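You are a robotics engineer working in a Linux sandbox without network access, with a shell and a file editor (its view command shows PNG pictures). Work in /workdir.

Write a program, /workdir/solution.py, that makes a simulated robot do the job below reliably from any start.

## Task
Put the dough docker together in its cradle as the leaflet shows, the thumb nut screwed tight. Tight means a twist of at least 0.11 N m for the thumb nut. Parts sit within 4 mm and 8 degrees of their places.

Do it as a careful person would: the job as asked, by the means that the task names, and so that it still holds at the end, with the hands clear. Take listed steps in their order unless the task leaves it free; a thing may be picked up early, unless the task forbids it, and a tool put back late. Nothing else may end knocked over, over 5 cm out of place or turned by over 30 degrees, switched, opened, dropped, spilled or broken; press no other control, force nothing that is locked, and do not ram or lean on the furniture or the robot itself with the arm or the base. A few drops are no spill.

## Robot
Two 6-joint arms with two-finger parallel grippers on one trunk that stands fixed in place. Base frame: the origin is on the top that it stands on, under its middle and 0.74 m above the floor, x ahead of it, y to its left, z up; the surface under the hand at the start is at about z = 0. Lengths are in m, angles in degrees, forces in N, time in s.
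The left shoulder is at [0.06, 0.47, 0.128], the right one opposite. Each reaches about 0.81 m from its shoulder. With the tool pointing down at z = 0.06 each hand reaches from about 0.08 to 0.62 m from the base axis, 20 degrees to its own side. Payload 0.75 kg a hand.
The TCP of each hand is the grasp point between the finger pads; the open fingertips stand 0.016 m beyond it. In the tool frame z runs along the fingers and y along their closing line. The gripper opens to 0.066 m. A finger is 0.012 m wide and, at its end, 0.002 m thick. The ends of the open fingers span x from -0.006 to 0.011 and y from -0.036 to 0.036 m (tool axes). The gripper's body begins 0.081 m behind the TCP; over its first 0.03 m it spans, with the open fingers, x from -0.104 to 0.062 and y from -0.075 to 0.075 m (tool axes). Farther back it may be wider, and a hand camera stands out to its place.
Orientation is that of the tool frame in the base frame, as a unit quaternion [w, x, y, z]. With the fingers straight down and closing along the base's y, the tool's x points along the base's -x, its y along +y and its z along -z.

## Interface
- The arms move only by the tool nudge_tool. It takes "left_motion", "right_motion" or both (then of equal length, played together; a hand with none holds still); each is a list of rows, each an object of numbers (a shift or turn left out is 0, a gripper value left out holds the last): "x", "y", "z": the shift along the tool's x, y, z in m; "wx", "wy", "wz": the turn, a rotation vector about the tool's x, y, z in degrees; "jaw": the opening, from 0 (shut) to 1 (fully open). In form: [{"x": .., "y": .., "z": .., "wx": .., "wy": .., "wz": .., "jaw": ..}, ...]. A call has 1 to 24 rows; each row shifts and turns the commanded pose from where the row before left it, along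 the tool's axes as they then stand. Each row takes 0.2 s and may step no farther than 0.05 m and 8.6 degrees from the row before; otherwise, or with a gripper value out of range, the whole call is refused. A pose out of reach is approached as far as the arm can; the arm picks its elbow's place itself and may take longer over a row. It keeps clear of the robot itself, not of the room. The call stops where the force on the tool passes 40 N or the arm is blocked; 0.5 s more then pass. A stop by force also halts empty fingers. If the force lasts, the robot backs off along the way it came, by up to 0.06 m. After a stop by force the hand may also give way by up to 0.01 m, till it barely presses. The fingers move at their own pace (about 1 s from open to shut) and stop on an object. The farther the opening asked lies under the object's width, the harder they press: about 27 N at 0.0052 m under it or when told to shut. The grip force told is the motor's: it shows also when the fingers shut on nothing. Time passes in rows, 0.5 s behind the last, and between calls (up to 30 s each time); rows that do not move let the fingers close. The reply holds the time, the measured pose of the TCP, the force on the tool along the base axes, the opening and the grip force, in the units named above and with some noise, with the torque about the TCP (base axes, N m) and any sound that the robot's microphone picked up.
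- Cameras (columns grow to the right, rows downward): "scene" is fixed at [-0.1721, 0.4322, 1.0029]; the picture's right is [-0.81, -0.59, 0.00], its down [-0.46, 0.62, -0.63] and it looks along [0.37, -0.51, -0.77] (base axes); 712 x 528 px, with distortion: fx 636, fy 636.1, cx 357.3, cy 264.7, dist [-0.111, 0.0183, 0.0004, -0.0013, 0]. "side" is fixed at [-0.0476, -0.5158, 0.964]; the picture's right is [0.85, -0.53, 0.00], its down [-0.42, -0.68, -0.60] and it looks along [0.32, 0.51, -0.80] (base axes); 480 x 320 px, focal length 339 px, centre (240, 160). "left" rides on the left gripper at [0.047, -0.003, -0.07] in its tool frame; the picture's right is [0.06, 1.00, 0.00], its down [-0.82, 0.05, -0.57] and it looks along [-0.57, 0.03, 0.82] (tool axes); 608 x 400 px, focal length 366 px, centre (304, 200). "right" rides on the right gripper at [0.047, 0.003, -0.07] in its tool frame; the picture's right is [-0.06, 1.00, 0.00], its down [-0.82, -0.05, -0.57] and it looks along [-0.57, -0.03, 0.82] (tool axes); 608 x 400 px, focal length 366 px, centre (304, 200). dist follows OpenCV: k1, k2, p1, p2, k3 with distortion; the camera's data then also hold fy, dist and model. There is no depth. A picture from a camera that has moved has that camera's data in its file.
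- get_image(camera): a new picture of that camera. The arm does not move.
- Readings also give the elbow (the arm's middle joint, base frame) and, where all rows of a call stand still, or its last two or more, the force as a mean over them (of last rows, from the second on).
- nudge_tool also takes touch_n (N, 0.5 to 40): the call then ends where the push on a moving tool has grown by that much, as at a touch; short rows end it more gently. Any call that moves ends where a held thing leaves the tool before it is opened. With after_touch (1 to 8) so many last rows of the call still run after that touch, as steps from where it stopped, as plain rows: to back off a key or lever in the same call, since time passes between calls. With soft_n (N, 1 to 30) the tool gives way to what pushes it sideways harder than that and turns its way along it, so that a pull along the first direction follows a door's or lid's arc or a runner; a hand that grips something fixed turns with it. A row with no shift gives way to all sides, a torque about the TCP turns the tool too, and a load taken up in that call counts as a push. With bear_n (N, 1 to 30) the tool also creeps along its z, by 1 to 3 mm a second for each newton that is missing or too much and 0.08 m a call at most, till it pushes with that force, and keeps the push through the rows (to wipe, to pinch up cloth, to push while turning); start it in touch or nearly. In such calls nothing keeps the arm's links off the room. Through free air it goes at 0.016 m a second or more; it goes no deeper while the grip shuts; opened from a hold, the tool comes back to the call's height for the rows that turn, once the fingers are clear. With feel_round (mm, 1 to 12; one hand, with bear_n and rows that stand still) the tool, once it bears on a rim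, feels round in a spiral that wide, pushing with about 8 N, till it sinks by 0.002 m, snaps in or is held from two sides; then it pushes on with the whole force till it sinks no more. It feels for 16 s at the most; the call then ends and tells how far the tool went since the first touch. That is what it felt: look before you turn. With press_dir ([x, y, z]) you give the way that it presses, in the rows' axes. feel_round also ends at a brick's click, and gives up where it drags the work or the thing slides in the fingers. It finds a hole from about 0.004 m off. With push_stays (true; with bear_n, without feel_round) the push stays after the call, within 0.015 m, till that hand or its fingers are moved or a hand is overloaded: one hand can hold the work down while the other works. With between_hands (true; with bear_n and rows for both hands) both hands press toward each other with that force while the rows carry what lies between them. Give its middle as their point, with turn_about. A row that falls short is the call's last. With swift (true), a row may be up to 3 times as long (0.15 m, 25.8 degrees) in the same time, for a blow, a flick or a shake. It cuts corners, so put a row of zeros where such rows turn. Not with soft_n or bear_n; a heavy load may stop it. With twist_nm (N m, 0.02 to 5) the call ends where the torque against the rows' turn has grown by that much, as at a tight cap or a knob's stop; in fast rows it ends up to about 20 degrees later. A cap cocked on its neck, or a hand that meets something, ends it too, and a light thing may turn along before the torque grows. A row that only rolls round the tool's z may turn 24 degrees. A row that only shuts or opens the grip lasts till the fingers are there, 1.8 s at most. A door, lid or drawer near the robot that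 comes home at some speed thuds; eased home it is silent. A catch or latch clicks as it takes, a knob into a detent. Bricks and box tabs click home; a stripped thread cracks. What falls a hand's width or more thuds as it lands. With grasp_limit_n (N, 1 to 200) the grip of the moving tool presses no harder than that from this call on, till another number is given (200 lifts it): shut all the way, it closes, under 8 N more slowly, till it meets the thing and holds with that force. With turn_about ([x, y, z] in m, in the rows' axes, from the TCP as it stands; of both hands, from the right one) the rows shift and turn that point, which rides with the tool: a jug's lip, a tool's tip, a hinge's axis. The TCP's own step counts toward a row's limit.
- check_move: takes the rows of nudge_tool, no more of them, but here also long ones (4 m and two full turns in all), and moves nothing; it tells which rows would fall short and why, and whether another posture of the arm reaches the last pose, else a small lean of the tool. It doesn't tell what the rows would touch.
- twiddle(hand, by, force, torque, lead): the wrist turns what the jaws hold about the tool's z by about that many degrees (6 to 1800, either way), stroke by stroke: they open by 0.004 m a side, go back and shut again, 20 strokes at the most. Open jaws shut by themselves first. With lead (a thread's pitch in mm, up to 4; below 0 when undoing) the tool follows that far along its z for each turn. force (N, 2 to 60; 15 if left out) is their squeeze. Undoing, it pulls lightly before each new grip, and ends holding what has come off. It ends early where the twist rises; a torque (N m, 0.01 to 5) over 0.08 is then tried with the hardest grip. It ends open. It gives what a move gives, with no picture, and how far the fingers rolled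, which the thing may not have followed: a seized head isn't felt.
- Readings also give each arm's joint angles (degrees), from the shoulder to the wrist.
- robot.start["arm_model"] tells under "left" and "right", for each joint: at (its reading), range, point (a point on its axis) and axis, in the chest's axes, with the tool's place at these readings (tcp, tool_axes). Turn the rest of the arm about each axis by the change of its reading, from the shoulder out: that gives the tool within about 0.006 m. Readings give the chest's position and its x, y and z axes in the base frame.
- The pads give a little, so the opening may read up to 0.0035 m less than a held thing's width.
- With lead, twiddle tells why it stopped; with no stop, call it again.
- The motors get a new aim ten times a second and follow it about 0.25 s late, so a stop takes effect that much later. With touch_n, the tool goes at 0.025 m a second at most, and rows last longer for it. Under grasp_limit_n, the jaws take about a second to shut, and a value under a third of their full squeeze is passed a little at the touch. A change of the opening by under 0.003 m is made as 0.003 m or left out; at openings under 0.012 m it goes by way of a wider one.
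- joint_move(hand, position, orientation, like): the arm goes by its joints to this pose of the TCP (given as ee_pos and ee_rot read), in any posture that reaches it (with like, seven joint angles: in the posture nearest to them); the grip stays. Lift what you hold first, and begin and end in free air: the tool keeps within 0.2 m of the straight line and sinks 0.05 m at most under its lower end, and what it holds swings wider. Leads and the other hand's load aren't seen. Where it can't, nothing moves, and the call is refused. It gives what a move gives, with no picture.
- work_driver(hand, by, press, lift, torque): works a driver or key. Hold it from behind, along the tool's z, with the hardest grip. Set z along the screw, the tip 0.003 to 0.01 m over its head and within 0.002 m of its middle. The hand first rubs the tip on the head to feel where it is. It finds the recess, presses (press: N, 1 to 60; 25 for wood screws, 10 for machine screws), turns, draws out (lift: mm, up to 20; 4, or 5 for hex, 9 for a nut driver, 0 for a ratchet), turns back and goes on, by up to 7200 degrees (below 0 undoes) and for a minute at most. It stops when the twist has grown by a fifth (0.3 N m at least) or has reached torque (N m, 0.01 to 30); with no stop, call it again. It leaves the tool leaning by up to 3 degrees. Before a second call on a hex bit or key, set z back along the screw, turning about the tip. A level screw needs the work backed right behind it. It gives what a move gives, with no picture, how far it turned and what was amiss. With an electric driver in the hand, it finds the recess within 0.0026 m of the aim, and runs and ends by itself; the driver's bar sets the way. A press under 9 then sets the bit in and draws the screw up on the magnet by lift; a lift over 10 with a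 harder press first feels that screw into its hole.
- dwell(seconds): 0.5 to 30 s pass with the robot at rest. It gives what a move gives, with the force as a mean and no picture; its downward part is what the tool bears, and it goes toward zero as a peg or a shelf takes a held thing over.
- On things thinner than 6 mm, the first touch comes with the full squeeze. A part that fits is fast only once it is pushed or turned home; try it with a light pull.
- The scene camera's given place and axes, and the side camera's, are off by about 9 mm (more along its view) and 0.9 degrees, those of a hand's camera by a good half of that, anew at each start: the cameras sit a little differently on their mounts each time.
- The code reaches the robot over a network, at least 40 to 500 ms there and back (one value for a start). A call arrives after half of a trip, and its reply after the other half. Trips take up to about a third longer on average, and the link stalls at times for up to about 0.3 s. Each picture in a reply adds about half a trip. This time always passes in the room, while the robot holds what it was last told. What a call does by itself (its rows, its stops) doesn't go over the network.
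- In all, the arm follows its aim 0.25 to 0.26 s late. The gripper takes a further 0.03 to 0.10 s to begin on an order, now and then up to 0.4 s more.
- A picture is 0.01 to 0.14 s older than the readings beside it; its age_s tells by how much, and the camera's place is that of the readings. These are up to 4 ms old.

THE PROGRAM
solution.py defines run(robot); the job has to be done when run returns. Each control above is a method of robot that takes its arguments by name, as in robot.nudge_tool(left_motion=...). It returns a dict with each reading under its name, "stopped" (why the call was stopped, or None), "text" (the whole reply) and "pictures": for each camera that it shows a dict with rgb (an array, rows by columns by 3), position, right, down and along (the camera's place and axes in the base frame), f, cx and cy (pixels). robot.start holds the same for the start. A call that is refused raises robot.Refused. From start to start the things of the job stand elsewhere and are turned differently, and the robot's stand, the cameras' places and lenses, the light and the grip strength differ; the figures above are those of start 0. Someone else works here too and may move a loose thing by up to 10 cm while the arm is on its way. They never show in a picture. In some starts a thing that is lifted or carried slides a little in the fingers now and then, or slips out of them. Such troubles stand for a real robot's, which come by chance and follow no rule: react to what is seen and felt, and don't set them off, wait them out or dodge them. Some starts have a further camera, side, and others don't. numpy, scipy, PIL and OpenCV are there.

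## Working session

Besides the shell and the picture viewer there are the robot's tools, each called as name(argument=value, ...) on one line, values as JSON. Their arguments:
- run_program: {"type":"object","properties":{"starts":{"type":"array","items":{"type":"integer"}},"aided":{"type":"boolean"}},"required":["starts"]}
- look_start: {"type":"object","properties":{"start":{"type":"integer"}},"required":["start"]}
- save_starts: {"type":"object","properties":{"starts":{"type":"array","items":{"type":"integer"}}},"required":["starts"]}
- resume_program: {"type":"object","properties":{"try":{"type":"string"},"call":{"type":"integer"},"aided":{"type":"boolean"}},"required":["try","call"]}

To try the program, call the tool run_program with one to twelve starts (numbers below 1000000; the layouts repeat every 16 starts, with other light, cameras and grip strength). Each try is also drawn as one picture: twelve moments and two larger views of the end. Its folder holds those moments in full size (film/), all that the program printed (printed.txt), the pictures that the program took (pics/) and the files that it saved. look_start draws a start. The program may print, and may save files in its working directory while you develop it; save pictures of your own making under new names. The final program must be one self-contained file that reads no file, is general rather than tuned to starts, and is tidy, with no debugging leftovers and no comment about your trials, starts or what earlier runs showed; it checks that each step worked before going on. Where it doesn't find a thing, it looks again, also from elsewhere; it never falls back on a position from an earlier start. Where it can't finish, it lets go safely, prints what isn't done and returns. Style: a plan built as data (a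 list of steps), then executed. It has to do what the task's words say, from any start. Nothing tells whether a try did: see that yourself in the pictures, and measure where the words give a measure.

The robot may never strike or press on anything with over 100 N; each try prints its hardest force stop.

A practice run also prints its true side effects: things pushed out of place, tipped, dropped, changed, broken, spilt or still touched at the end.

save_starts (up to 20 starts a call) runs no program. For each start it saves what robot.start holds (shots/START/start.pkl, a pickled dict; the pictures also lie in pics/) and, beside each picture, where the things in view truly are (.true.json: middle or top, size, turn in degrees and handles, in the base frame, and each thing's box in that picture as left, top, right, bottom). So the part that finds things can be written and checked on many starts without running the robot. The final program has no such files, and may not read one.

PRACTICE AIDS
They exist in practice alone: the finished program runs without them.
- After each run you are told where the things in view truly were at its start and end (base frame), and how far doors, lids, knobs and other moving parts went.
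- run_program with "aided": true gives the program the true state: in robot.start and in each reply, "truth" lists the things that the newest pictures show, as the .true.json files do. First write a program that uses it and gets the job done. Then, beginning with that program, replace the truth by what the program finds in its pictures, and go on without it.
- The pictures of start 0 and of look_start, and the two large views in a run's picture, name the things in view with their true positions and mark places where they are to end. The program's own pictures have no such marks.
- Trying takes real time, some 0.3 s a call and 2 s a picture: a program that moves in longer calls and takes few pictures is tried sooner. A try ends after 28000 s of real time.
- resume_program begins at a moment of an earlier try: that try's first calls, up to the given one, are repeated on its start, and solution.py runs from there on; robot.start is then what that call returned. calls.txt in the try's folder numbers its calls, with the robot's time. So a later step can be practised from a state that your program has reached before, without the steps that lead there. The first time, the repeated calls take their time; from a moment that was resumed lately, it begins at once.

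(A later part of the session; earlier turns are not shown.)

run_program(starts=[1008,1009,1010,1011,1012,1013,1014,1015,1016,1017,1018,1019])

```text
start 1008: the program ran to its end; ended at 1036 s after 639 calls; force stops 0; side effects: none; picture: runs/016_start1008/film.png
truly, at the start (base frame, m): end bush middle [0.136, -0.032, 0.005], turned 54.0 degrees; pin wheel middle [0.156, 0.085, 0.017], turned 90.0 degrees; wheel spacer middle [0.132, -0.276, 0.005], turned -88.0 degrees; pin wheel middle [0.305, 0.065, 0.019], turned -69.0 degrees; wheel spacer middle [0.229, -0.062, 0.019], turned -172.0 degrees; pin wheel middle [0.444, 0.086, 0.019], turned -80.0 degrees; wheel spacer middle [0.216, -0.236, 0.019], turned -42.0 degrees; pin wheel middle [0.191, -0.341, 0.019], turned -128.0 degrees; wheel spacer middle [0.381, -0.294, 0.019], turned -92.0 degrees; pin wheel middle [0.318, -0.349, 0.019], turned -60.0 degrees; wheel spacer middle [0.438, -0.006, 0.019], turned -124.0 degrees; pin wheel middle [0.449, -0.327, 0.019], turned 86.0 degrees; end bush middle [0.365, -0.023, 0.019], turned 29.0 degrees; thumb nut middle [0.397, -0.214, 0.023], turned -86.0 degrees; docker frame middle [0.331, -0.14, 0.095], turned -90.0 degrees; docker board middle [0.305, -0.14, 0.054], turned -90.0 degrees
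truly, at the end (base frame, m): end bush middle [0.235, -0.139, 0.038], turned 78.0 degrees; pin wheel middle [0.235, -0.139, 0.107], turned 32.0 degrees; wheel spacer middle [0.235, -0.139, 0.097], turned -4.0 degrees; pin wheel middle [0.235, -0.139, 0.068], turned -84.0 degrees; wheel spacer middle [0.235, -0.139, 0.058], turned -162.0 degrees; pin wheel middle [0.236, -0.139, 0.147], turned -89.0 degrees; wheel spacer middle [0.235, -0.139, 0.078], turned -21.0 degrees; pin wheel middle [0.235, -0.14, 0.048], turned -118.0 degrees; wheel spacer middle [0.236, -0.14, 0.117], turned -53.0 degrees; pin wheel middle [0.235, -0.139, 0.088], turned -28.0 degrees; wheel spacer middle [0.236, -0.14, 0.137], turned 50.0 degrees; pin wheel middle [0.236, -0.139, 0.127], turned 151.0 degrees; end bush middle [0.236, -0.14, 0.157], turned 40.0 degrees; thumb nut middle [0.235, -0.14, 0.173], turned 38.0 degrees; napkin middle [0.311, -0.608, 0.02], its own corners [[0.301, -0.515, 0.0], [0.172, -0.622, 0.023], [0.397, -0.751, 0.0], [0.419, -0.629, 0.005]], 40% lying open; docker frame middle [0.331, -0.14, 0.095], turned -90.0 degrees
thread part 8, a wheel: the wheel is not where it was
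thread part 11, a spacer: the fingers do not get down round the spacer
The thumb nut stands a twist of 0.15 N m.
The dough docker is assembled.

start 1009: the program ran to its end; ended at 1326 s after 773 calls; force stops 0; side effects: none; picture: runs/016_start1009/film.png
truly, at the start (base frame, m): end bush middle [0.212, 0.028, 0.019], turned 64.0 degrees; pin wheel middle [0.232, 0.219, 0.019], turned -107.0 degrees; wheel spacer middle [0.254, 0.12, 0.019], turned 39.0 degrees; pin wheel middle [0.355, 0.165, 0.019], turned -69.0 degrees; wheel spacer middle [0.463, -0.34, 0.005], turned -79.0 degrees; pin wheel middle [0.448, 0.153, 0.019], turned 46.0 degrees; wheel spacer middle [0.309, 0.239, 0.019], turned 123.0 degrees; pin wheel middle [0.23, -0.324, 0.018], turned 6.0 degrees; wheel spacer middle [0.485, -0.09, 0.019], turned 22.0 degrees; pin wheel middle [0.355, -0.245, 0.019], turned -27.0 degrees; wheel spacer middle [0.361, 0.034, 0.019], turned 96.0 degrees; pin wheel middle [0.478, -0.231, 0.019], turned -85.0 degrees; end bush middle [0.455, -0.169, 0.019], turned -153.0 degrees; thumb nut middle [0.377, -0.143, 0.023], turned 118.0 degrees; docker frame middle [0.381, -0.04, 0.095], turned -90.0 degrees; docker board middle [0.355, -0.04, 0.054], turned -90.0 degrees
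truly, at the end (base frame, m): end bush middle [0.285, -0.039, 0.038], turned 62.0 degrees; pin wheel middle [0.284, -0.04, 0.107], turned -59.0 degrees; wheel spacer middle [0.285, -0.04, 0.058], turned -28.0 degrees; pin wheel middle [0.285, -0.039, 0.048], turned -149.0 degrees; wheel spacer middle [0.284, -0.04, 0.137], turned -84.0 degrees; pin wheel middle [0.284, -0.04, 0.088], turned 30.0 degrees; wheel spacer middle [0.284, -0.04, 0.117], turned 48.0 degrees; pin wheel middle [0.284, -0.04, 0.147], turned 31.0 degrees; wheel spacer middle [0.284, -0.04, 0.097], turned -14.0 degrees; pin wheel middle [0.284, -0.039, 0.068], turned -28.0 degrees; pin wheel middle [0.284, -0.04, 0.127], turned -29.0 degrees; end bush middle [0.284, -0.04, 0.157], turned -129.0 degrees; thumb nut middle [0.285, -0.04, 0.173], turned -67.0 degrees; napkin middle [0.361, -0.508, 0.02], its own corners [[0.351, -0.415, 0.0], [0.222, -0.522, 0.023], [0.447, -0.651, 0.0], [0.469, -0.529, 0.005]], 40% lying open
thread part 2, a wheel: the fingers did not close on the wheel
thread part 3, a spacer: the spacer is not where it was
thread part 12, a wheel: the wheel is not where it was
The thumb nut stands a twist of 0.17 N m.
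The dough docker is assembled.

start 1010: the program ran to its end; ended at 1285 s after 728 calls; force stops 0; side effects: none; picture: runs/016_start1010/film.png
truly, at the start (base frame, m): end bush middle [0.23, -0.094, 0.019], turned -16.0 degrees; pin wheel middle [0.226, 0.16, 0.019], turned -149.0 degrees; wheel spacer middle [0.162, -0.126, 0.005], turned 115.0 degrees; pin wheel middle [0.355, 0.115, 0.019], turned -69.0 degrees; wheel spacer middle [0.284, -0.203, 0.019], turned -140.0 degrees; pin wheel middle [0.374, 0.027, 0.019], turned -73.0 degrees; wheel spacer middle [0.303, 0.041, 0.019], turned -53.0 degrees; pin wheel middle [0.239, -0.393, 0.01], turned -65.0 degrees; wheel spacer middle [0.495, -0.235, 0.019], turned 78.0 degrees; pin wheel middle [0.443, -0.173, 0.019], turned -2.0 degrees; wheel spacer middle [0.531, -0.045, 0.005], turned -61.0 degrees; pin wheel middle [0.349, -0.251, 0.019], turned -155.0 degrees; end bush middle [0.339, -0.146, 0.019], turned 13.0 degrees; thumb nut middle [0.499, 0.027, 0.023], turned 151.0 degrees; docker frame middle [0.381, -0.09, 0.095], turned -90.0 degrees; docker board middle [0.355, -0.09, 0.054], turned -90.0 degrees
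truly, at the end (base frame, m): end bush middle [0.285, -0.089, 0.038], turned -84.0 degrees; pin wheel middle [0.285, -0.088, 0.127], turned -119.0 degrees; wheel spacer middle [0.285, -0.088, 0.078], turned 94.0 degrees; pin wheel middle [0.285, -0.088, 0.107], turned -59.0 degrees; wheel spacer middle [0.285, -0.089, 0.058], turned -125.0 degrees; pin wheel middle [0.285, -0.089, 0.048], turned -91.0 degrees; wheel spacer middle [0.285, -0.088, 0.097], turned -62.0 degrees; pin wheel middle [0.285, -0.088, 0.147], turned 91.0 degrees; wheel spacer middle [0.285, -0.088, 0.137], turned 113.0 degrees; pin wheel middle [0.285, -0.088, 0.088], turned -29.0 degrees; wheel spacer middle [0.285, -0.088, 0.117], turned 169.0 degrees; pin wheel middle [0.285, -0.089, 0.068], turned -152.0 degrees; end bush middle [0.285, -0.087, 0.157], turned -42.0 degrees; thumb nut middle [0.285, -0.088, 0.173], turned -23.0 degrees; napkin middle [0.361, -0.558, 0.02], its own corners [[0.351, -0.465, 0.0], [0.222, -0.572, 0.023], [0.447, -0.701, 0.0], [0.469, -0.579, 0.005]], 40% lying open; docker frame middle [0.381, -0.09, 0.095], turned -91.0 degrees
The thumb nut stands a twist of 0.18 N m.
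The dough docker is assembled.

start 1011: the program ran to its end; ended at 1060 s after 626 calls; force stops 0; side effects: dk nut is still touched; picture: runs/016_start1011/film.png
truly, at the start (base frame, m): end bush middle [0.141, -0.152, 0.005], turned 64.0 degrees; pin wheel middle [0.195, 0.102, 0.019], turned -39.0 degrees; wheel spacer middle [0.153, -0.071, 0.01], turned 89.0 degrees; pin wheel middle [0.305, 0.065, 0.019], turned -69.0 degrees; wheel spacer middle [0.281, -0.08, 0.019], turned 106.0 degrees; pin wheel middle [0.375, -0.041, 0.019], turned 126.0 degrees; wheel spacer middle [0.266, -0.214, 0.019], turned 172.0 degrees; pin wheel middle [0.203, -0.327, 0.019], turned 176.0 degrees; wheel spacer middle [0.478, -0.046, 0.005], turned 21.0 degrees; pin wheel middle [0.3, -0.324, 0.019], turned 151.0 degrees; wheel spacer middle [0.449, -0.339, 0.019], turned -48.0 degrees; pin wheel middle [0.389, -0.268, 0.019], turned 87.0 degrees; end bush middle [0.374, -0.184, 0.019], turned -49.0 degrees; thumb nut middle [0.465, -0.192, 0.014], turned 91.0 degrees; docker frame middle [0.331, -0.14, 0.095], turned -90.0 degrees; docker board middle [0.305, -0.14, 0.054], turned -90.0 degrees
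truly, at the end (base frame, m): end bush middle [0.235, -0.133, 0.157], turned 132.0 degrees; pin wheel middle [0.235, -0.133, 0.147], turned -30.0 degrees; wheel spacer middle [0.235, -0.135, 0.097], turned 126.0 degrees; pin wheel middle [0.235, -0.134, 0.127], turned -60.0 degrees; wheel spacer middle [0.235, -0.137, 0.058], turned -101.0 degrees; pin wheel middle [0.235, -0.138, 0.048], turned 119.0 degrees; wheel spacer middle [0.235, -0.136, 0.078], turned 165.0 degrees; pin wheel middle [0.235, -0.137, 0.068], turned 179.0 degrees; wheel spacer middle [0.235, -0.134, 0.117], turned 38.0 degrees; pin wheel middle [0.235, -0.135, 0.087], turned 150.0 degrees; wheel spacer middle [0.235, -0.133, 0.137], turned -8.0 degrees; pin wheel middle [0.235, -0.135, 0.107], turned 120.0 degrees; end bush middle [0.235, -0.138, 0.038], turned -47.0 degrees; thumb nut middle [0.471, -0.193, 0.089], turned 91.0 degrees; docker leaflet middle [0.61, -0.213, 0.133], turned -90.0 degrees; docker frame middle [0.33, -0.138, 0.095], turned -92.0 degrees
thread part 1, a bush: the right arm stopped: stopped in row 17 (right hand): the held thing left the tool; the commanded pose is now the measured one
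start the thumb nut: there is no room to lay the nut down
start the thumb nut: there is no room to lay the nut down
start the thumb nut: there is no room to lay the nut down
start the thumb nut: there is no room to lay the nut down
start the thumb nut: there is no room to lay the nut down
start the thumb nut: there is no room to lay the nut down
start the thumb nut: there is no room to lay the nut down
start the thumb nut: there is no room to lay the nut down
start the thumb nut: there is no room to lay the nut down
start the thumb nut: there is no room to lay the nut down
start the thumb nut: there is no room to lay the nut down
start the thumb nut: there is no room to lay the nut down
start the thumb nut: there is no room to lay the nut down
start the thumb nut: there is no room to lay the nut down
Not done: start the thumb nut; tighten the thumb nut; stand the frame upright; take the hands away
take the hands away: there is no room to lay the nut down
take the hands away: there is no room to lay the nut down
take the hands away: there is no room to lay the nut down
take the hands away: there is no room to lay the nut down

start 1012: the program ran to its end; ended at 1269 s after 764 calls; force stops 0; side effects: none; picture: runs/016_start1012/film.png
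truly, at the start (base frame, m): end bush middle [0.22, -0.158, 0.019], turned 119.0 degrees; pin wheel middle [0.219, 0.158, 0.019], turned 17.0 degrees; wheel spacer middle [0.176, -0.037, 0.005], turned -176.0 degrees; pin wheel middle [0.355, 0.165, 0.019], turned -69.0 degrees; wheel spacer middle [0.433, -0.329, 0.011], turned -23.0 degrees; pin wheel middle [0.465, 0.122, 0.019], turned -56.0 degrees; wheel spacer middle [0.316, 0.008, 0.019], turned 136.0 degrees; pin wheel middle [0.344, -0.345, 0.009], turned 155.0 degrees; wheel spacer middle [0.458, -0.104, 0.019], turned -76.0 degrees; pin wheel middle [0.355, -0.245, 0.019], turned -27.0 degrees; wheel spacer middle [0.407, -0.146, 0.019], turned 11.0 degrees; pin wheel middle [0.451, -0.209, 0.019], turned -177.0 degrees; end bush middle [0.481, 0.047, 0.019], turned 75.0 degrees; thumb nut middle [0.379, -0.099, 0.023], turned -139.0 degrees; docker frame middle [0.381, -0.04, 0.095], turned -90.0 degrees; docker board middle [0.355, -0.04, 0.054], turned -90.0 degrees
truly, at the end (base frame, m): end bush middle [0.285, -0.039, 0.038], turned 121.0 degrees; pin wheel middle [0.285, -0.04, 0.048], turned -29.0 degrees; wheel spacer middle [0.286, -0.039, 0.078], turned 167.0 degrees; pin wheel middle [0.286, -0.039, 0.068], turned -117.0 degrees; wheel spacer middle [0.285, -0.039, 0.137], turned -66.0 degrees; pin wheel middle [0.286, -0.039, 0.127], turned -90.0 degrees; pin wheel middle [0.285, -0.039, 0.147], turned -59.0 degrees; wheel spacer middle [0.285, -0.039, 0.117], turned -105.0 degrees; pin wheel middle [0.286, -0.039, 0.088], turned -29.0 degrees; wheel spacer middle [0.286, -0.039, 0.097], turned 27.0 degrees; pin wheel middle [0.285, -0.039, 0.107], turned -119.0 degrees; end bush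 middle [0.286, -0.039, 0.157], turned -84.0 degrees; thumb nut middle [0.286, -0.039, 0.173], turned -29.0 degrees; napkin middle [0.361, -0.508, 0.02], its own corners [[0.351, -0.415, 0.0], [0.222, -0.522, 0.023], [0.447, -0.651, 0.0], [0.469, -0.529, 0.005]], 40% lying open
thread part 11, a spacer: the spacer is not where it was
thread part 13, a bush: the fingers do not get down round the bush
The thumb nut stands a twist of 0.17 N m.
The dough docker is assembled.

start 1013: the program ran to its end; ended at 1193 s after 680 calls; force stops 0; side effects: none; picture: runs/016_start1013/film.png
truly, at the start (base frame, m): end bush middle [0.254, -0.091, 0.019], turned -173.0 degrees; pin wheel middle [0.19, 0.15, 0.011], turned -132.0 degrees; wheel spacer middle [0.214, -0.069, 0.019], turned -174.0 degrees; pin wheel middle [0.4, 0.072, 0.019], turned -90.0 degrees; wheel spacer middle [0.296, 0.017, 0.019], turned 11.0 degrees; pin wheel middle [0.495, 0.138, 0.019], turned 167.0 degrees; wheel spacer middle [0.296, 0.06, 0.019], turned 94.0 degrees; pin wheel middle [0.341, -0.337, 0.012], turned 136.0 degrees; wheel spacer middle [0.339, -0.163, 0.019], turned -132.0 degrees; pin wheel middle [0.355, -0.245, 0.019], turned -27.0 degrees; wheel spacer middle [0.381, -0.093, 0.019], turned -6.0 degrees; pin wheel middle [0.469, -0.223, 0.019], turned 103.0 degrees; end bush middle [0.453, 0.002, 0.019], turned 68.0 degrees; thumb nut middle [0.492, -0.113, 0.023], turned 103.0 degrees; docker frame middle [0.381, -0.04, 0.095], turned -90.0 degrees; docker board middle [0.355, -0.04, 0.054], turned -90.0 degrees
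truly, at the end (base frame, m): end bush middle [0.285, -0.039, 0.038], turned -54.0 degrees; pin wheel middle [0.285, -0.039, 0.068], turned -58.0 degrees; wheel spacer middle [0.285, -0.04, 0.078], turned -174.0 degrees; pin wheel middle [0.285, -0.039, 0.048], turned -150.0 degrees; wheel spacer middle [0.285, -0.039, 0.058], turned 137.0 degrees; pin wheel middle [0.285, -0.039, 0.127], turned 122.0 degrees; wheel spacer middle [0.285, -0.04, 0.097], turned 113.0 degrees; pin wheel middle [0.285, -0.04, 0.147], turned -58.0 degrees; wheel spacer middle [0.285, -0.039, 0.137], turned -120.0 degrees; pin wheel middle [0.285, -0.04, 0.088], turned -28.0 degrees; wheel spacer middle [0.285, -0.039, 0.117], turned -21.0 degrees; pin wheel middle [0.285, -0.039, 0.107], turned 151.0 degrees; end bush middle [0.285, -0.039, 0.157], turned 61.0 degrees; thumb nut middle [0.285, -0.04, 0.173], turned -141.0 degrees; napkin middle [0.361, -0.508, 0.02], its own corners [[0.351, -0.415, 0.0], [0.222, -0.522, 0.023], [0.447, -0.651, 0.0], [0.469, -0.529, 0.005]], 40% lying open
The thumb nut stands a twist of 0.17 N m.
The dough docker is assembled.

start 1014: the program ran to its end; ended at 1446 s after 689 calls; force stops 0; side effects: none; picture: runs/016_start1014/film.png
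truly, at the start (base frame, m): end bush middle [0.168, 0.106, 0.005], turned -150.0 degrees; pin wheel middle [0.214, 0.247, 0.016], turned -118.0 degrees; wheel spacer middle [0.167, -0.09, 0.005], turned 71.0 degrees; pin wheel middle [0.355, 0.165, 0.019], turned -69.0 degrees; wheel spacer middle [0.309, -0.122, 0.019], turned -31.0 degrees; pin wheel middle [0.445, 0.165, 0.019], turned -55.0 degrees; wheel spacer middle [0.276, 0.021, 0.019], turned -150.0 degrees; pin wheel middle [0.38, -0.349, 0.005], turned -148.0 degrees; wheel spacer middle [0.4, 0.033, 0.019], turned -169.0 degrees; pin wheel middle [0.355, -0.245, 0.019], turned -27.0 degrees; wheel spacer middle [0.343, 0.003, 0.019], turned -155.0 degrees; pin wheel middle [0.454, -0.196, 0.019], turned 144.0 degrees; end bush middle [0.42, -0.109, 0.019], turned -51.0 degrees; thumb nut middle [0.47, -0.108, 0.023], turned -113.0 degrees; docker frame middle [0.381, -0.04, 0.095], turned -90.0 degrees; docker board middle [0.355, -0.04, 0.054], turned -90.0 degrees
truly, at the end (base frame, m): end bush middle [0.286, -0.039, 0.157], turned -167.0 degrees; pin wheel middle [0.286, -0.039, 0.127], turned -89.0 degrees; wheel spacer middle [0.286, -0.039, 0.117], turned 60.0 degrees; pin wheel middle [0.285, -0.039, 0.068], turned -119.0 degrees; wheel spacer middle [0.286, -0.039, 0.097], turned -34.0 degrees; pin wheel middle [0.286, -0.039, 0.107], turned -89.0 degrees; wheel spacer middle [0.286, -0.039, 0.058], turned -152.0 degrees; pin wheel middle [0.286, -0.039, 0.147], turned -149.0 degrees; wheel spacer middle [0.286, -0.039, 0.137], turned -14.0 degrees; pin wheel middle [0.286, -0.039, 0.048], turned -29.0 degrees; wheel spacer middle [0.286, -0.04, 0.078], turned -8.0 degrees; pin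 wheel middle [0.285, -0.039, 0.088], turned 150.0 degrees; end bush middle [0.286, -0.04, 0.038], turned -85.0 degrees; thumb nut middle [0.286, -0.04, 0.173], turned 0.0 degrees; napkin middle [0.361, -0.508, 0.02], its own corners [[0.351, -0.414, 0.0], [0.222, -0.522, 0.023], [0.448, -0.651, 0.0], [0.469, -0.529, 0.005]], 40% lying open
The thumb nut stands a twist of 0.16 N m.
The dough docker is assembled.

start 1015: the program ran to its end; ended at 1226 s after 697 calls; force stops 0; side effects: none; picture: runs/016_start1015/film.png
truly, at the start (base frame, m): end bush middle [0.26, 0.069, 0.019], turned -162.0 degrees; pin wheel middle [0.204, 0.235, 0.016], turned -176.0 degrees; wheel spacer middle [0.232, -0.025, 0.019], turned 52.0 degrees; pin wheel middle [0.355, 0.165, 0.019], turned -69.0 degrees; wheel spacer middle [0.288, 0.023, 0.019], turned -109.0 degrees; pin wheel middle [0.485, 0.189, 0.019], turned -77.0 degrees; wheel spacer middle [0.331, 0.003, 0.019], turned -22.0 degrees; pin wheel middle [0.244, -0.343, 0.01], turned -101.0 degrees; wheel spacer middle [0.403, -0.133, 0.019], turned 4.0 degrees; pin wheel middle [0.355, -0.245, 0.019], turned -27.0 degrees; wheel spacer middle [0.497, -0.094, 0.019], turned -49.0 degrees; pin wheel middle [0.474, -0.208, 0.019], turned -52.0 degrees; end bush middle [0.422, -0.087, 0.019], turned 178.0 degrees; thumb nut middle [0.341, -0.16, 0.023], turned 36.0 degrees; docker frame middle [0.381, -0.04, 0.095], turned -90.0 degrees; docker board middle [0.355, -0.04, 0.054], turned -90.0 degrees
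truly, at the end (base frame, m): end bush middle [0.284, -0.039, 0.038], turned -169.0 degrees; pin wheel middle [0.285, -0.04, 0.107], turned -61.0 degrees; wheel spacer middle [0.285, -0.039, 0.058], turned -13.0 degrees; pin wheel middle [0.284, -0.04, 0.068], turned -121.0 degrees; wheel spacer middle [0.285, -0.04, 0.097], turned -136.0 degrees; pin wheel middle [0.284, -0.04, 0.127], turned -151.0 degrees; wheel spacer middle [0.285, -0.04, 0.078], turned 139.0 degrees; pin wheel middle [0.285, -0.04, 0.147], turned -121.0 degrees; pin wheel middle [0.284, -0.039, 0.048], turned -29.0 degrees; wheel spacer middle [0.285, -0.04, 0.137], turned -85.0 degrees; pin wheel middle [0.284, -0.04, 0.088], turned -32.0 degrees; end bush middle [0.285, -0.04, 0.157], turned 158.0 degrees; thumb nut middle [0.284, -0.04, 0.173], turned -173.0 degrees; napkin middle [0.361, -0.508, 0.02], its own corners [[0.351, -0.414, 0.0], [0.222, -0.522, 0.023], [0.448, -0.651, 0.0], [0.469, -0.529, 0.005]], 40% lying open
thread part 8, a wheel: the wheel is not where it was
The thumb nut stands a twist of 0.15 N m.
The dough docker is assembled.

start 1016: the program ran to its end; ended at 1531 s after 807 calls; force stops 0; side effects: none; picture: runs/016_start1016/film.png
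truly, at the start (base frame, m): end bush middle [0.218, -0.12, 0.019], turned 135.0 degrees; pin wheel middle [0.274, 0.101, 0.019], turned 79.0 degrees; wheel spacer middle [0.263, 0.04, 0.019], turned 178.0 degrees; pin wheel middle [0.375, 0.089, 0.019], turned 157.0 degrees; wheel spacer middle [0.288, -0.13, 0.019], turned -43.0 degrees; pin wheel middle [0.463, 0.164, 0.019], turned -180.0 degrees; wheel spacer middle [0.326, -0.089, 0.019], turned -169.0 degrees; pin wheel middle [0.165, -0.249, 0.005], turned 6.0 degrees; wheel spacer middle [0.375, -0.116, 0.019], turned -112.0 degrees; pin wheel middle [0.359, -0.259, 0.019], turned -113.0 degrees; wheel spacer middle [0.499, 0.025, 0.019], turned -142.0 degrees; pin wheel middle [0.469, -0.252, 0.019], turned -14.0 degrees; end bush middle [0.446, 0.039, 0.019], turned 63.0 degrees; thumb nut middle [0.372, -0.17, 0.023], turned -171.0 degrees; docker frame middle [0.381, -0.04, 0.095], turned -90.0 degrees; docker board middle [0.355, -0.04, 0.054], turned -90.0 degrees
truly, at the end (base frame, m): end bush middle [0.285, -0.039, 0.038], turned 117.0 degrees; pin wheel middle [0.284, -0.04, 0.048], turned 26.0 degrees; wheel spacer middle [0.284, -0.039, 0.078], turned 168.0 degrees; pin wheel middle [0.284, -0.04, 0.068], turned 87.0 degrees; wheel spacer middle [0.284, -0.039, 0.097], turned -42.0 degrees; pin wheel middle [0.285, -0.039, 0.107], turned 151.0 degrees; wheel spacer middle [0.284, -0.04, 0.058], turned 170.0 degrees; pin wheel middle [0.285, -0.039, 0.147], turned 60.0 degrees; pin wheel middle [0.284, -0.039, 0.088], turned -91.0 degrees; wheel spacer middle [0.285, -0.039, 0.137], turned -71.0 degrees; pin wheel middle [0.285, -0.039, 0.127], turned 30.0 degrees; end bush middle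 [0.285, -0.039, 0.157], turned 24.0 degrees; thumb nut middle [0.285, -0.04, 0.173], turned 5.0 degrees; napkin middle [0.361, -0.508, 0.02], its own corners [[0.351, -0.414, 0.0], [0.222, -0.522, 0.023], [0.448, -0.651, 0.0], [0.469, -0.529, 0.005]], 40% lying open
thread part 8, a wheel: the right arm stopped: stopped in row 14 (right hand): the held thing left the tool; the commanded pose is now the measured one
thread part 11, a spacer: the fingers do not get down round the spacer
thread part 11, a spacer: the spacer keeps sliding in the fingers
The thumb nut stands a twist of 0.18 N m.
The dough docker is assembled.

start 1017: the program ran to its end; ended at 1104 s after 643 calls; force stops 0; side effects: none; picture: runs/016_start1017/film.png
truly, at the start (base frame, m): end bush middle [0.211, -0.209, 0.019], turned -98.0 degrees; pin wheel middle [0.188, 0.061, 0.01], turned 140.0 degrees; wheel spacer middle [0.176, -0.017, 0.005], turned 37.0 degrees; pin wheel middle [0.377, -0.034, 0.019], turned 8.0 degrees; wheel spacer middle [0.296, -0.231, 0.019], turned -39.0 degrees; pin wheel middle [0.404, 0.064, 0.019], turned -113.0 degrees; wheel spacer middle [0.287, 0.174, 0.005], turned 106.0 degrees; pin wheel middle [0.242, -0.328, 0.019], turned 103.0 degrees; wheel spacer middle [0.492, -0.226, 0.019], turned -80.0 degrees; pin wheel middle [0.355, -0.345, 0.019], turned -27.0 degrees; wheel spacer middle [0.487, -0.051, 0.019], turned -52.0 degrees; pin wheel middle [0.494, -0.302, 0.019], turned -157.0 degrees; end bush middle [0.402, -0.201, 0.019], turned -86.0 degrees; thumb nut middle [0.416, -0.261, 0.023], turned 133.0 degrees; docker frame middle [0.381, -0.14, 0.095], turned -90.0 degrees; docker board middle [0.355, -0.14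, 0.054], turned -90.0 degrees
truly, at the end (base frame, m): end bush middle [0.285, -0.139, 0.038], turned -115.0 degrees; pin wheel middle [0.285, -0.139, 0.107], turned -149.0 degrees; wheel spacer middle [0.285, -0.139, 0.078], turned 20.0 degrees; pin wheel middle [0.285, -0.139, 0.048], turned -1.0 degrees; pin wheel middle [0.285, -0.139, 0.127], turned -120.0 degrees; wheel spacer middle [0.285, -0.139, 0.137], turned 69.0 degrees; pin wheel middle [0.285, -0.139, 0.068], turned 120.0 degrees; pin wheel middle [0.285, -0.139, 0.088], turned 1.0 degrees; wheel spacer middle [0.285, -0.139, 0.097], turned -19.0 degrees; pin wheel middle [0.285, -0.139, 0.147], turned -120.0 degrees; thumb nut middle [0.285, -0.139, 0.173], turned -56.0 degrees; napkin middle [0.361, -0.608, 0.02], its own corners [[0.351, -0.515, 0.0], [0.222, -0.622, 0.023], [0.447, -0.751, 0.0], [0.469, -0.629, 0.005]], 40% lying open; docker frame middle [0.381, -0.14, 0.095], turned -90.0 degrees; docker board middle [0.355, -0.14, 0.054], turned -90.0 degrees
thread part 1, a bush: the bush is not where it was
The thumb nut stands a twist of 0.16 N m.
The dough docker is assembled.

start 1018: the program ran to its end; ended at 1426 s after 802 calls; force stops 0; side effects: none; picture: runs/016_start1018/film.png
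truly, at the start (base frame, m): end bush middle [0.225, 0.039, 0.019], turned -82.0 degrees; pin wheel middle [0.226, 0.215, 0.019], turned 27.0 degrees; wheel spacer middle [0.165, -0.014, 0.005], turned 25.0 degrees; pin wheel middle [0.355, 0.165, 0.019], turned -69.0 degrees; wheel spacer middle [0.419, -0.333, 0.005], turned -134.0 degrees; pin wheel middle [0.481, 0.168, 0.019], turned -142.0 degrees; wheel spacer middle [0.307, -0.001, 0.019], turned 106.0 degrees; pin wheel middle [0.198, -0.319, 0.014], turned -125.0 degrees; wheel spacer middle [0.439, 0.014, 0.019], turned 170.0 degrees; pin wheel middle [0.359, -0.222, 0.019], turned 162.0 degrees; wheel spacer middle [0.391, 0.022, 0.019], turned -90.0 degrees; pin wheel middle [0.452, -0.238, 0.019], turned 93.0 degrees; end bush middle [0.49, 0.041, 0.019], turned 126.0 degrees; thumb nut middle [0.496, -0.167, 0.023], turned 153.0 degrees; docker frame middle [0.381, -0.04, 0.095], turned -90.0 degrees; docker board middle [0.355, -0.04, 0.054], turned -90.0 degrees
truly, at the end (base frame, m): end bush middle [0.286, -0.04, 0.157], turned -157.0 degrees; pin wheel middle [0.286, -0.04, 0.107], turned -32.0 degrees; wheel spacer middle [0.286, -0.04, 0.078], turned -3.0 degrees; pin wheel middle [0.286, -0.04, 0.068], turned -121.0 degrees; pin wheel middle [0.286, -0.04, 0.147], turned 60.0 degrees; wheel spacer middle [0.286, -0.04, 0.058], turned -73.0 degrees; pin wheel middle [0.286, -0.04, 0.127], turned -92.0 degrees; wheel spacer middle [0.286, -0.04, 0.117], turned 148.0 degrees; pin wheel middle [0.286, -0.039, 0.048], turned 178.0 degrees; wheel spacer middle [0.286, -0.04, 0.097], turned 52.0 degrees; pin wheel middle [0.286, -0.04, 0.088], turned 119.0 degrees; end bush middle [0.285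, -0.04, 0.038], turned 80.0 degrees; thumb nut middle [0.286, -0.039, 0.173], turned -27.0 degrees; napkin middle [0.361, -0.508, 0.02], its own corners [[0.351, -0.415, 0.0], [0.222, -0.522, 0.023], [0.447, -0.651, 0.0], [0.469, -0.529, 0.005]], 40% lying open
thread part 1, a bush: the bush is not where it was
thread part 10, a wheel: the left arm stopped: stopped in row 22 (left hand): the held thing left the tool; the commanded pose is now the measured one
The thumb nut stands a twist of 0.17 N m.
The dough docker is assembled.

start 1019: the program ran to its end; ended at 1323 s after 781 calls; force stops 0; side effects: none; picture: runs/016_start1019/film.png
truly, at the start (base frame, m): end bush middle [0.165, 0.012, 0.005], turned -91.0 degrees; pin wheel middle [0.224, 0.191, 0.019], turned 109.0 degrees; wheel spacer middle [0.19, 0.123, 0.005], turned -146.0 degrees; pin wheel middle [0.472, 0.117, 0.019], turned -163.0 degrees; wheel spacer middle [0.334, 0.106, 0.019], turned 101.0 degrees; pin wheel middle [0.494, 0.196, 0.019], turned -88.0 degrees; wheel spacer middle [0.289, 0.223, 0.019], turned -176.0 degrees; pin wheel middle [0.254, -0.251, 0.019], turned 162.0 degrees; wheel spacer middle [0.436, -0.036, 0.019], turned 55.0 degrees; pin wheel middle [0.374, -0.195, 0.019], turned -132.0 degrees; wheel spacer middle [0.352, 0.055, 0.019], turned 101.0 degrees; pin wheel middle [0.478, -0.176, 0.019], turned -20.0 degrees; end bush middle [0.494, -0.052, 0.019], turned 143.0 degrees; thumb nut middle [0.364, 0.168, 0.023], turned -106.0 degrees; docker frame middle [0.381, 0.01, 0.095], turned -90.0 degrees; docker board middle [0.355, 0.01, 0.054], turned -90.0 degrees
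truly, at the end (base frame, m): end bush middle [0.285, 0.011, 0.038], turned -64.0 degrees; pin wheel middle [0.286, 0.01, 0.048], turned 120.0 degrees; wheel spacer middle [0.286, 0.01, 0.097], turned 179.0 degrees; pin wheel middle [0.286, 0.01, 0.068], turned -179.0 degrees; wheel spacer middle [0.285, 0.01, 0.078], turned 83.0 degrees; pin wheel middle [0.286, 0.01, 0.147], turned -123.0 degrees; pin wheel middle [0.286, 0.01, 0.107], turned 179.0 degrees; pin wheel middle [0.285, 0.01, 0.088], turned -61.0 degrees; wheel spacer middle [0.286, 0.01, 0.058], turned 127.0 degrees; pin wheel middle [0.286, 0.01, 0.127], turned 29.0 degrees; end bush middle [0.286, 0.01, 0.157], turned 171.0 degrees; thumb nut middle [0.285, 0.01, 0.173], turned 22.0 degrees; napkin middle [0.361, -0.458, 0.02], its own corners [[0.351, -0.364, 0.0], [0.222, -0.472, 0.023], [0.448, -0.601, 0.0], [0.469, -0.479, 0.005]], 40% lying open
thread part 2, a wheel: the wheel has turned in the fingers
The thumb nut stands a twist of 0.17 N m.
The dough docker is assembled.
```

```bash
cd /workdir && tail -5 runs/016_start1011/calls.txt | cut -c1-200; python - <<'E'
import glob,os,cv2,numpy as np
def pics(r): return sorted((f for f in glob.glob(r+'/pics/*.png') if not os.path.basename(f).startswith('000_')),key=lambda f:int(os.path.basename(f).split('_')[0]))
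a=pics('runs/016_start1011')[-3:]; p=pics('runs/016_start1017'); b=[p[-22],p[-21],p[-1]]; print(a,b)
cv2.imwrite('v/m.png',np.vstack([np.hstack([cv2.imread(f) for f in x]) for x in (a,b)]))
E
ls runs/016_start1017/film
```

```text
622 1055.3 s nudge_tool
623 1056.8 s nudge_tool
624 1057.6 s nudge_tool
625 1059.0 s nudge_tool
626 1059.9 s nudge_tool
['runs/016_start1011/pics/647_right.png', 'runs/016_start1011/pics/656_right.png', 'runs/016_start1011/pics/659_right.png'] ['runs/016_start1017/pics/564_right.png', 'runs/016_start1017/pics/566_right.png', 'runs/016_start1017/pics/694_right.png']
00_0s.png
01_44s.png
02_97s.png
03_142s.png
04_202s.png
05_287s.png
06_359s.png
07_495s.png
08_683s.png
09_843s.png
10_985s.png
11_1104s.png
```

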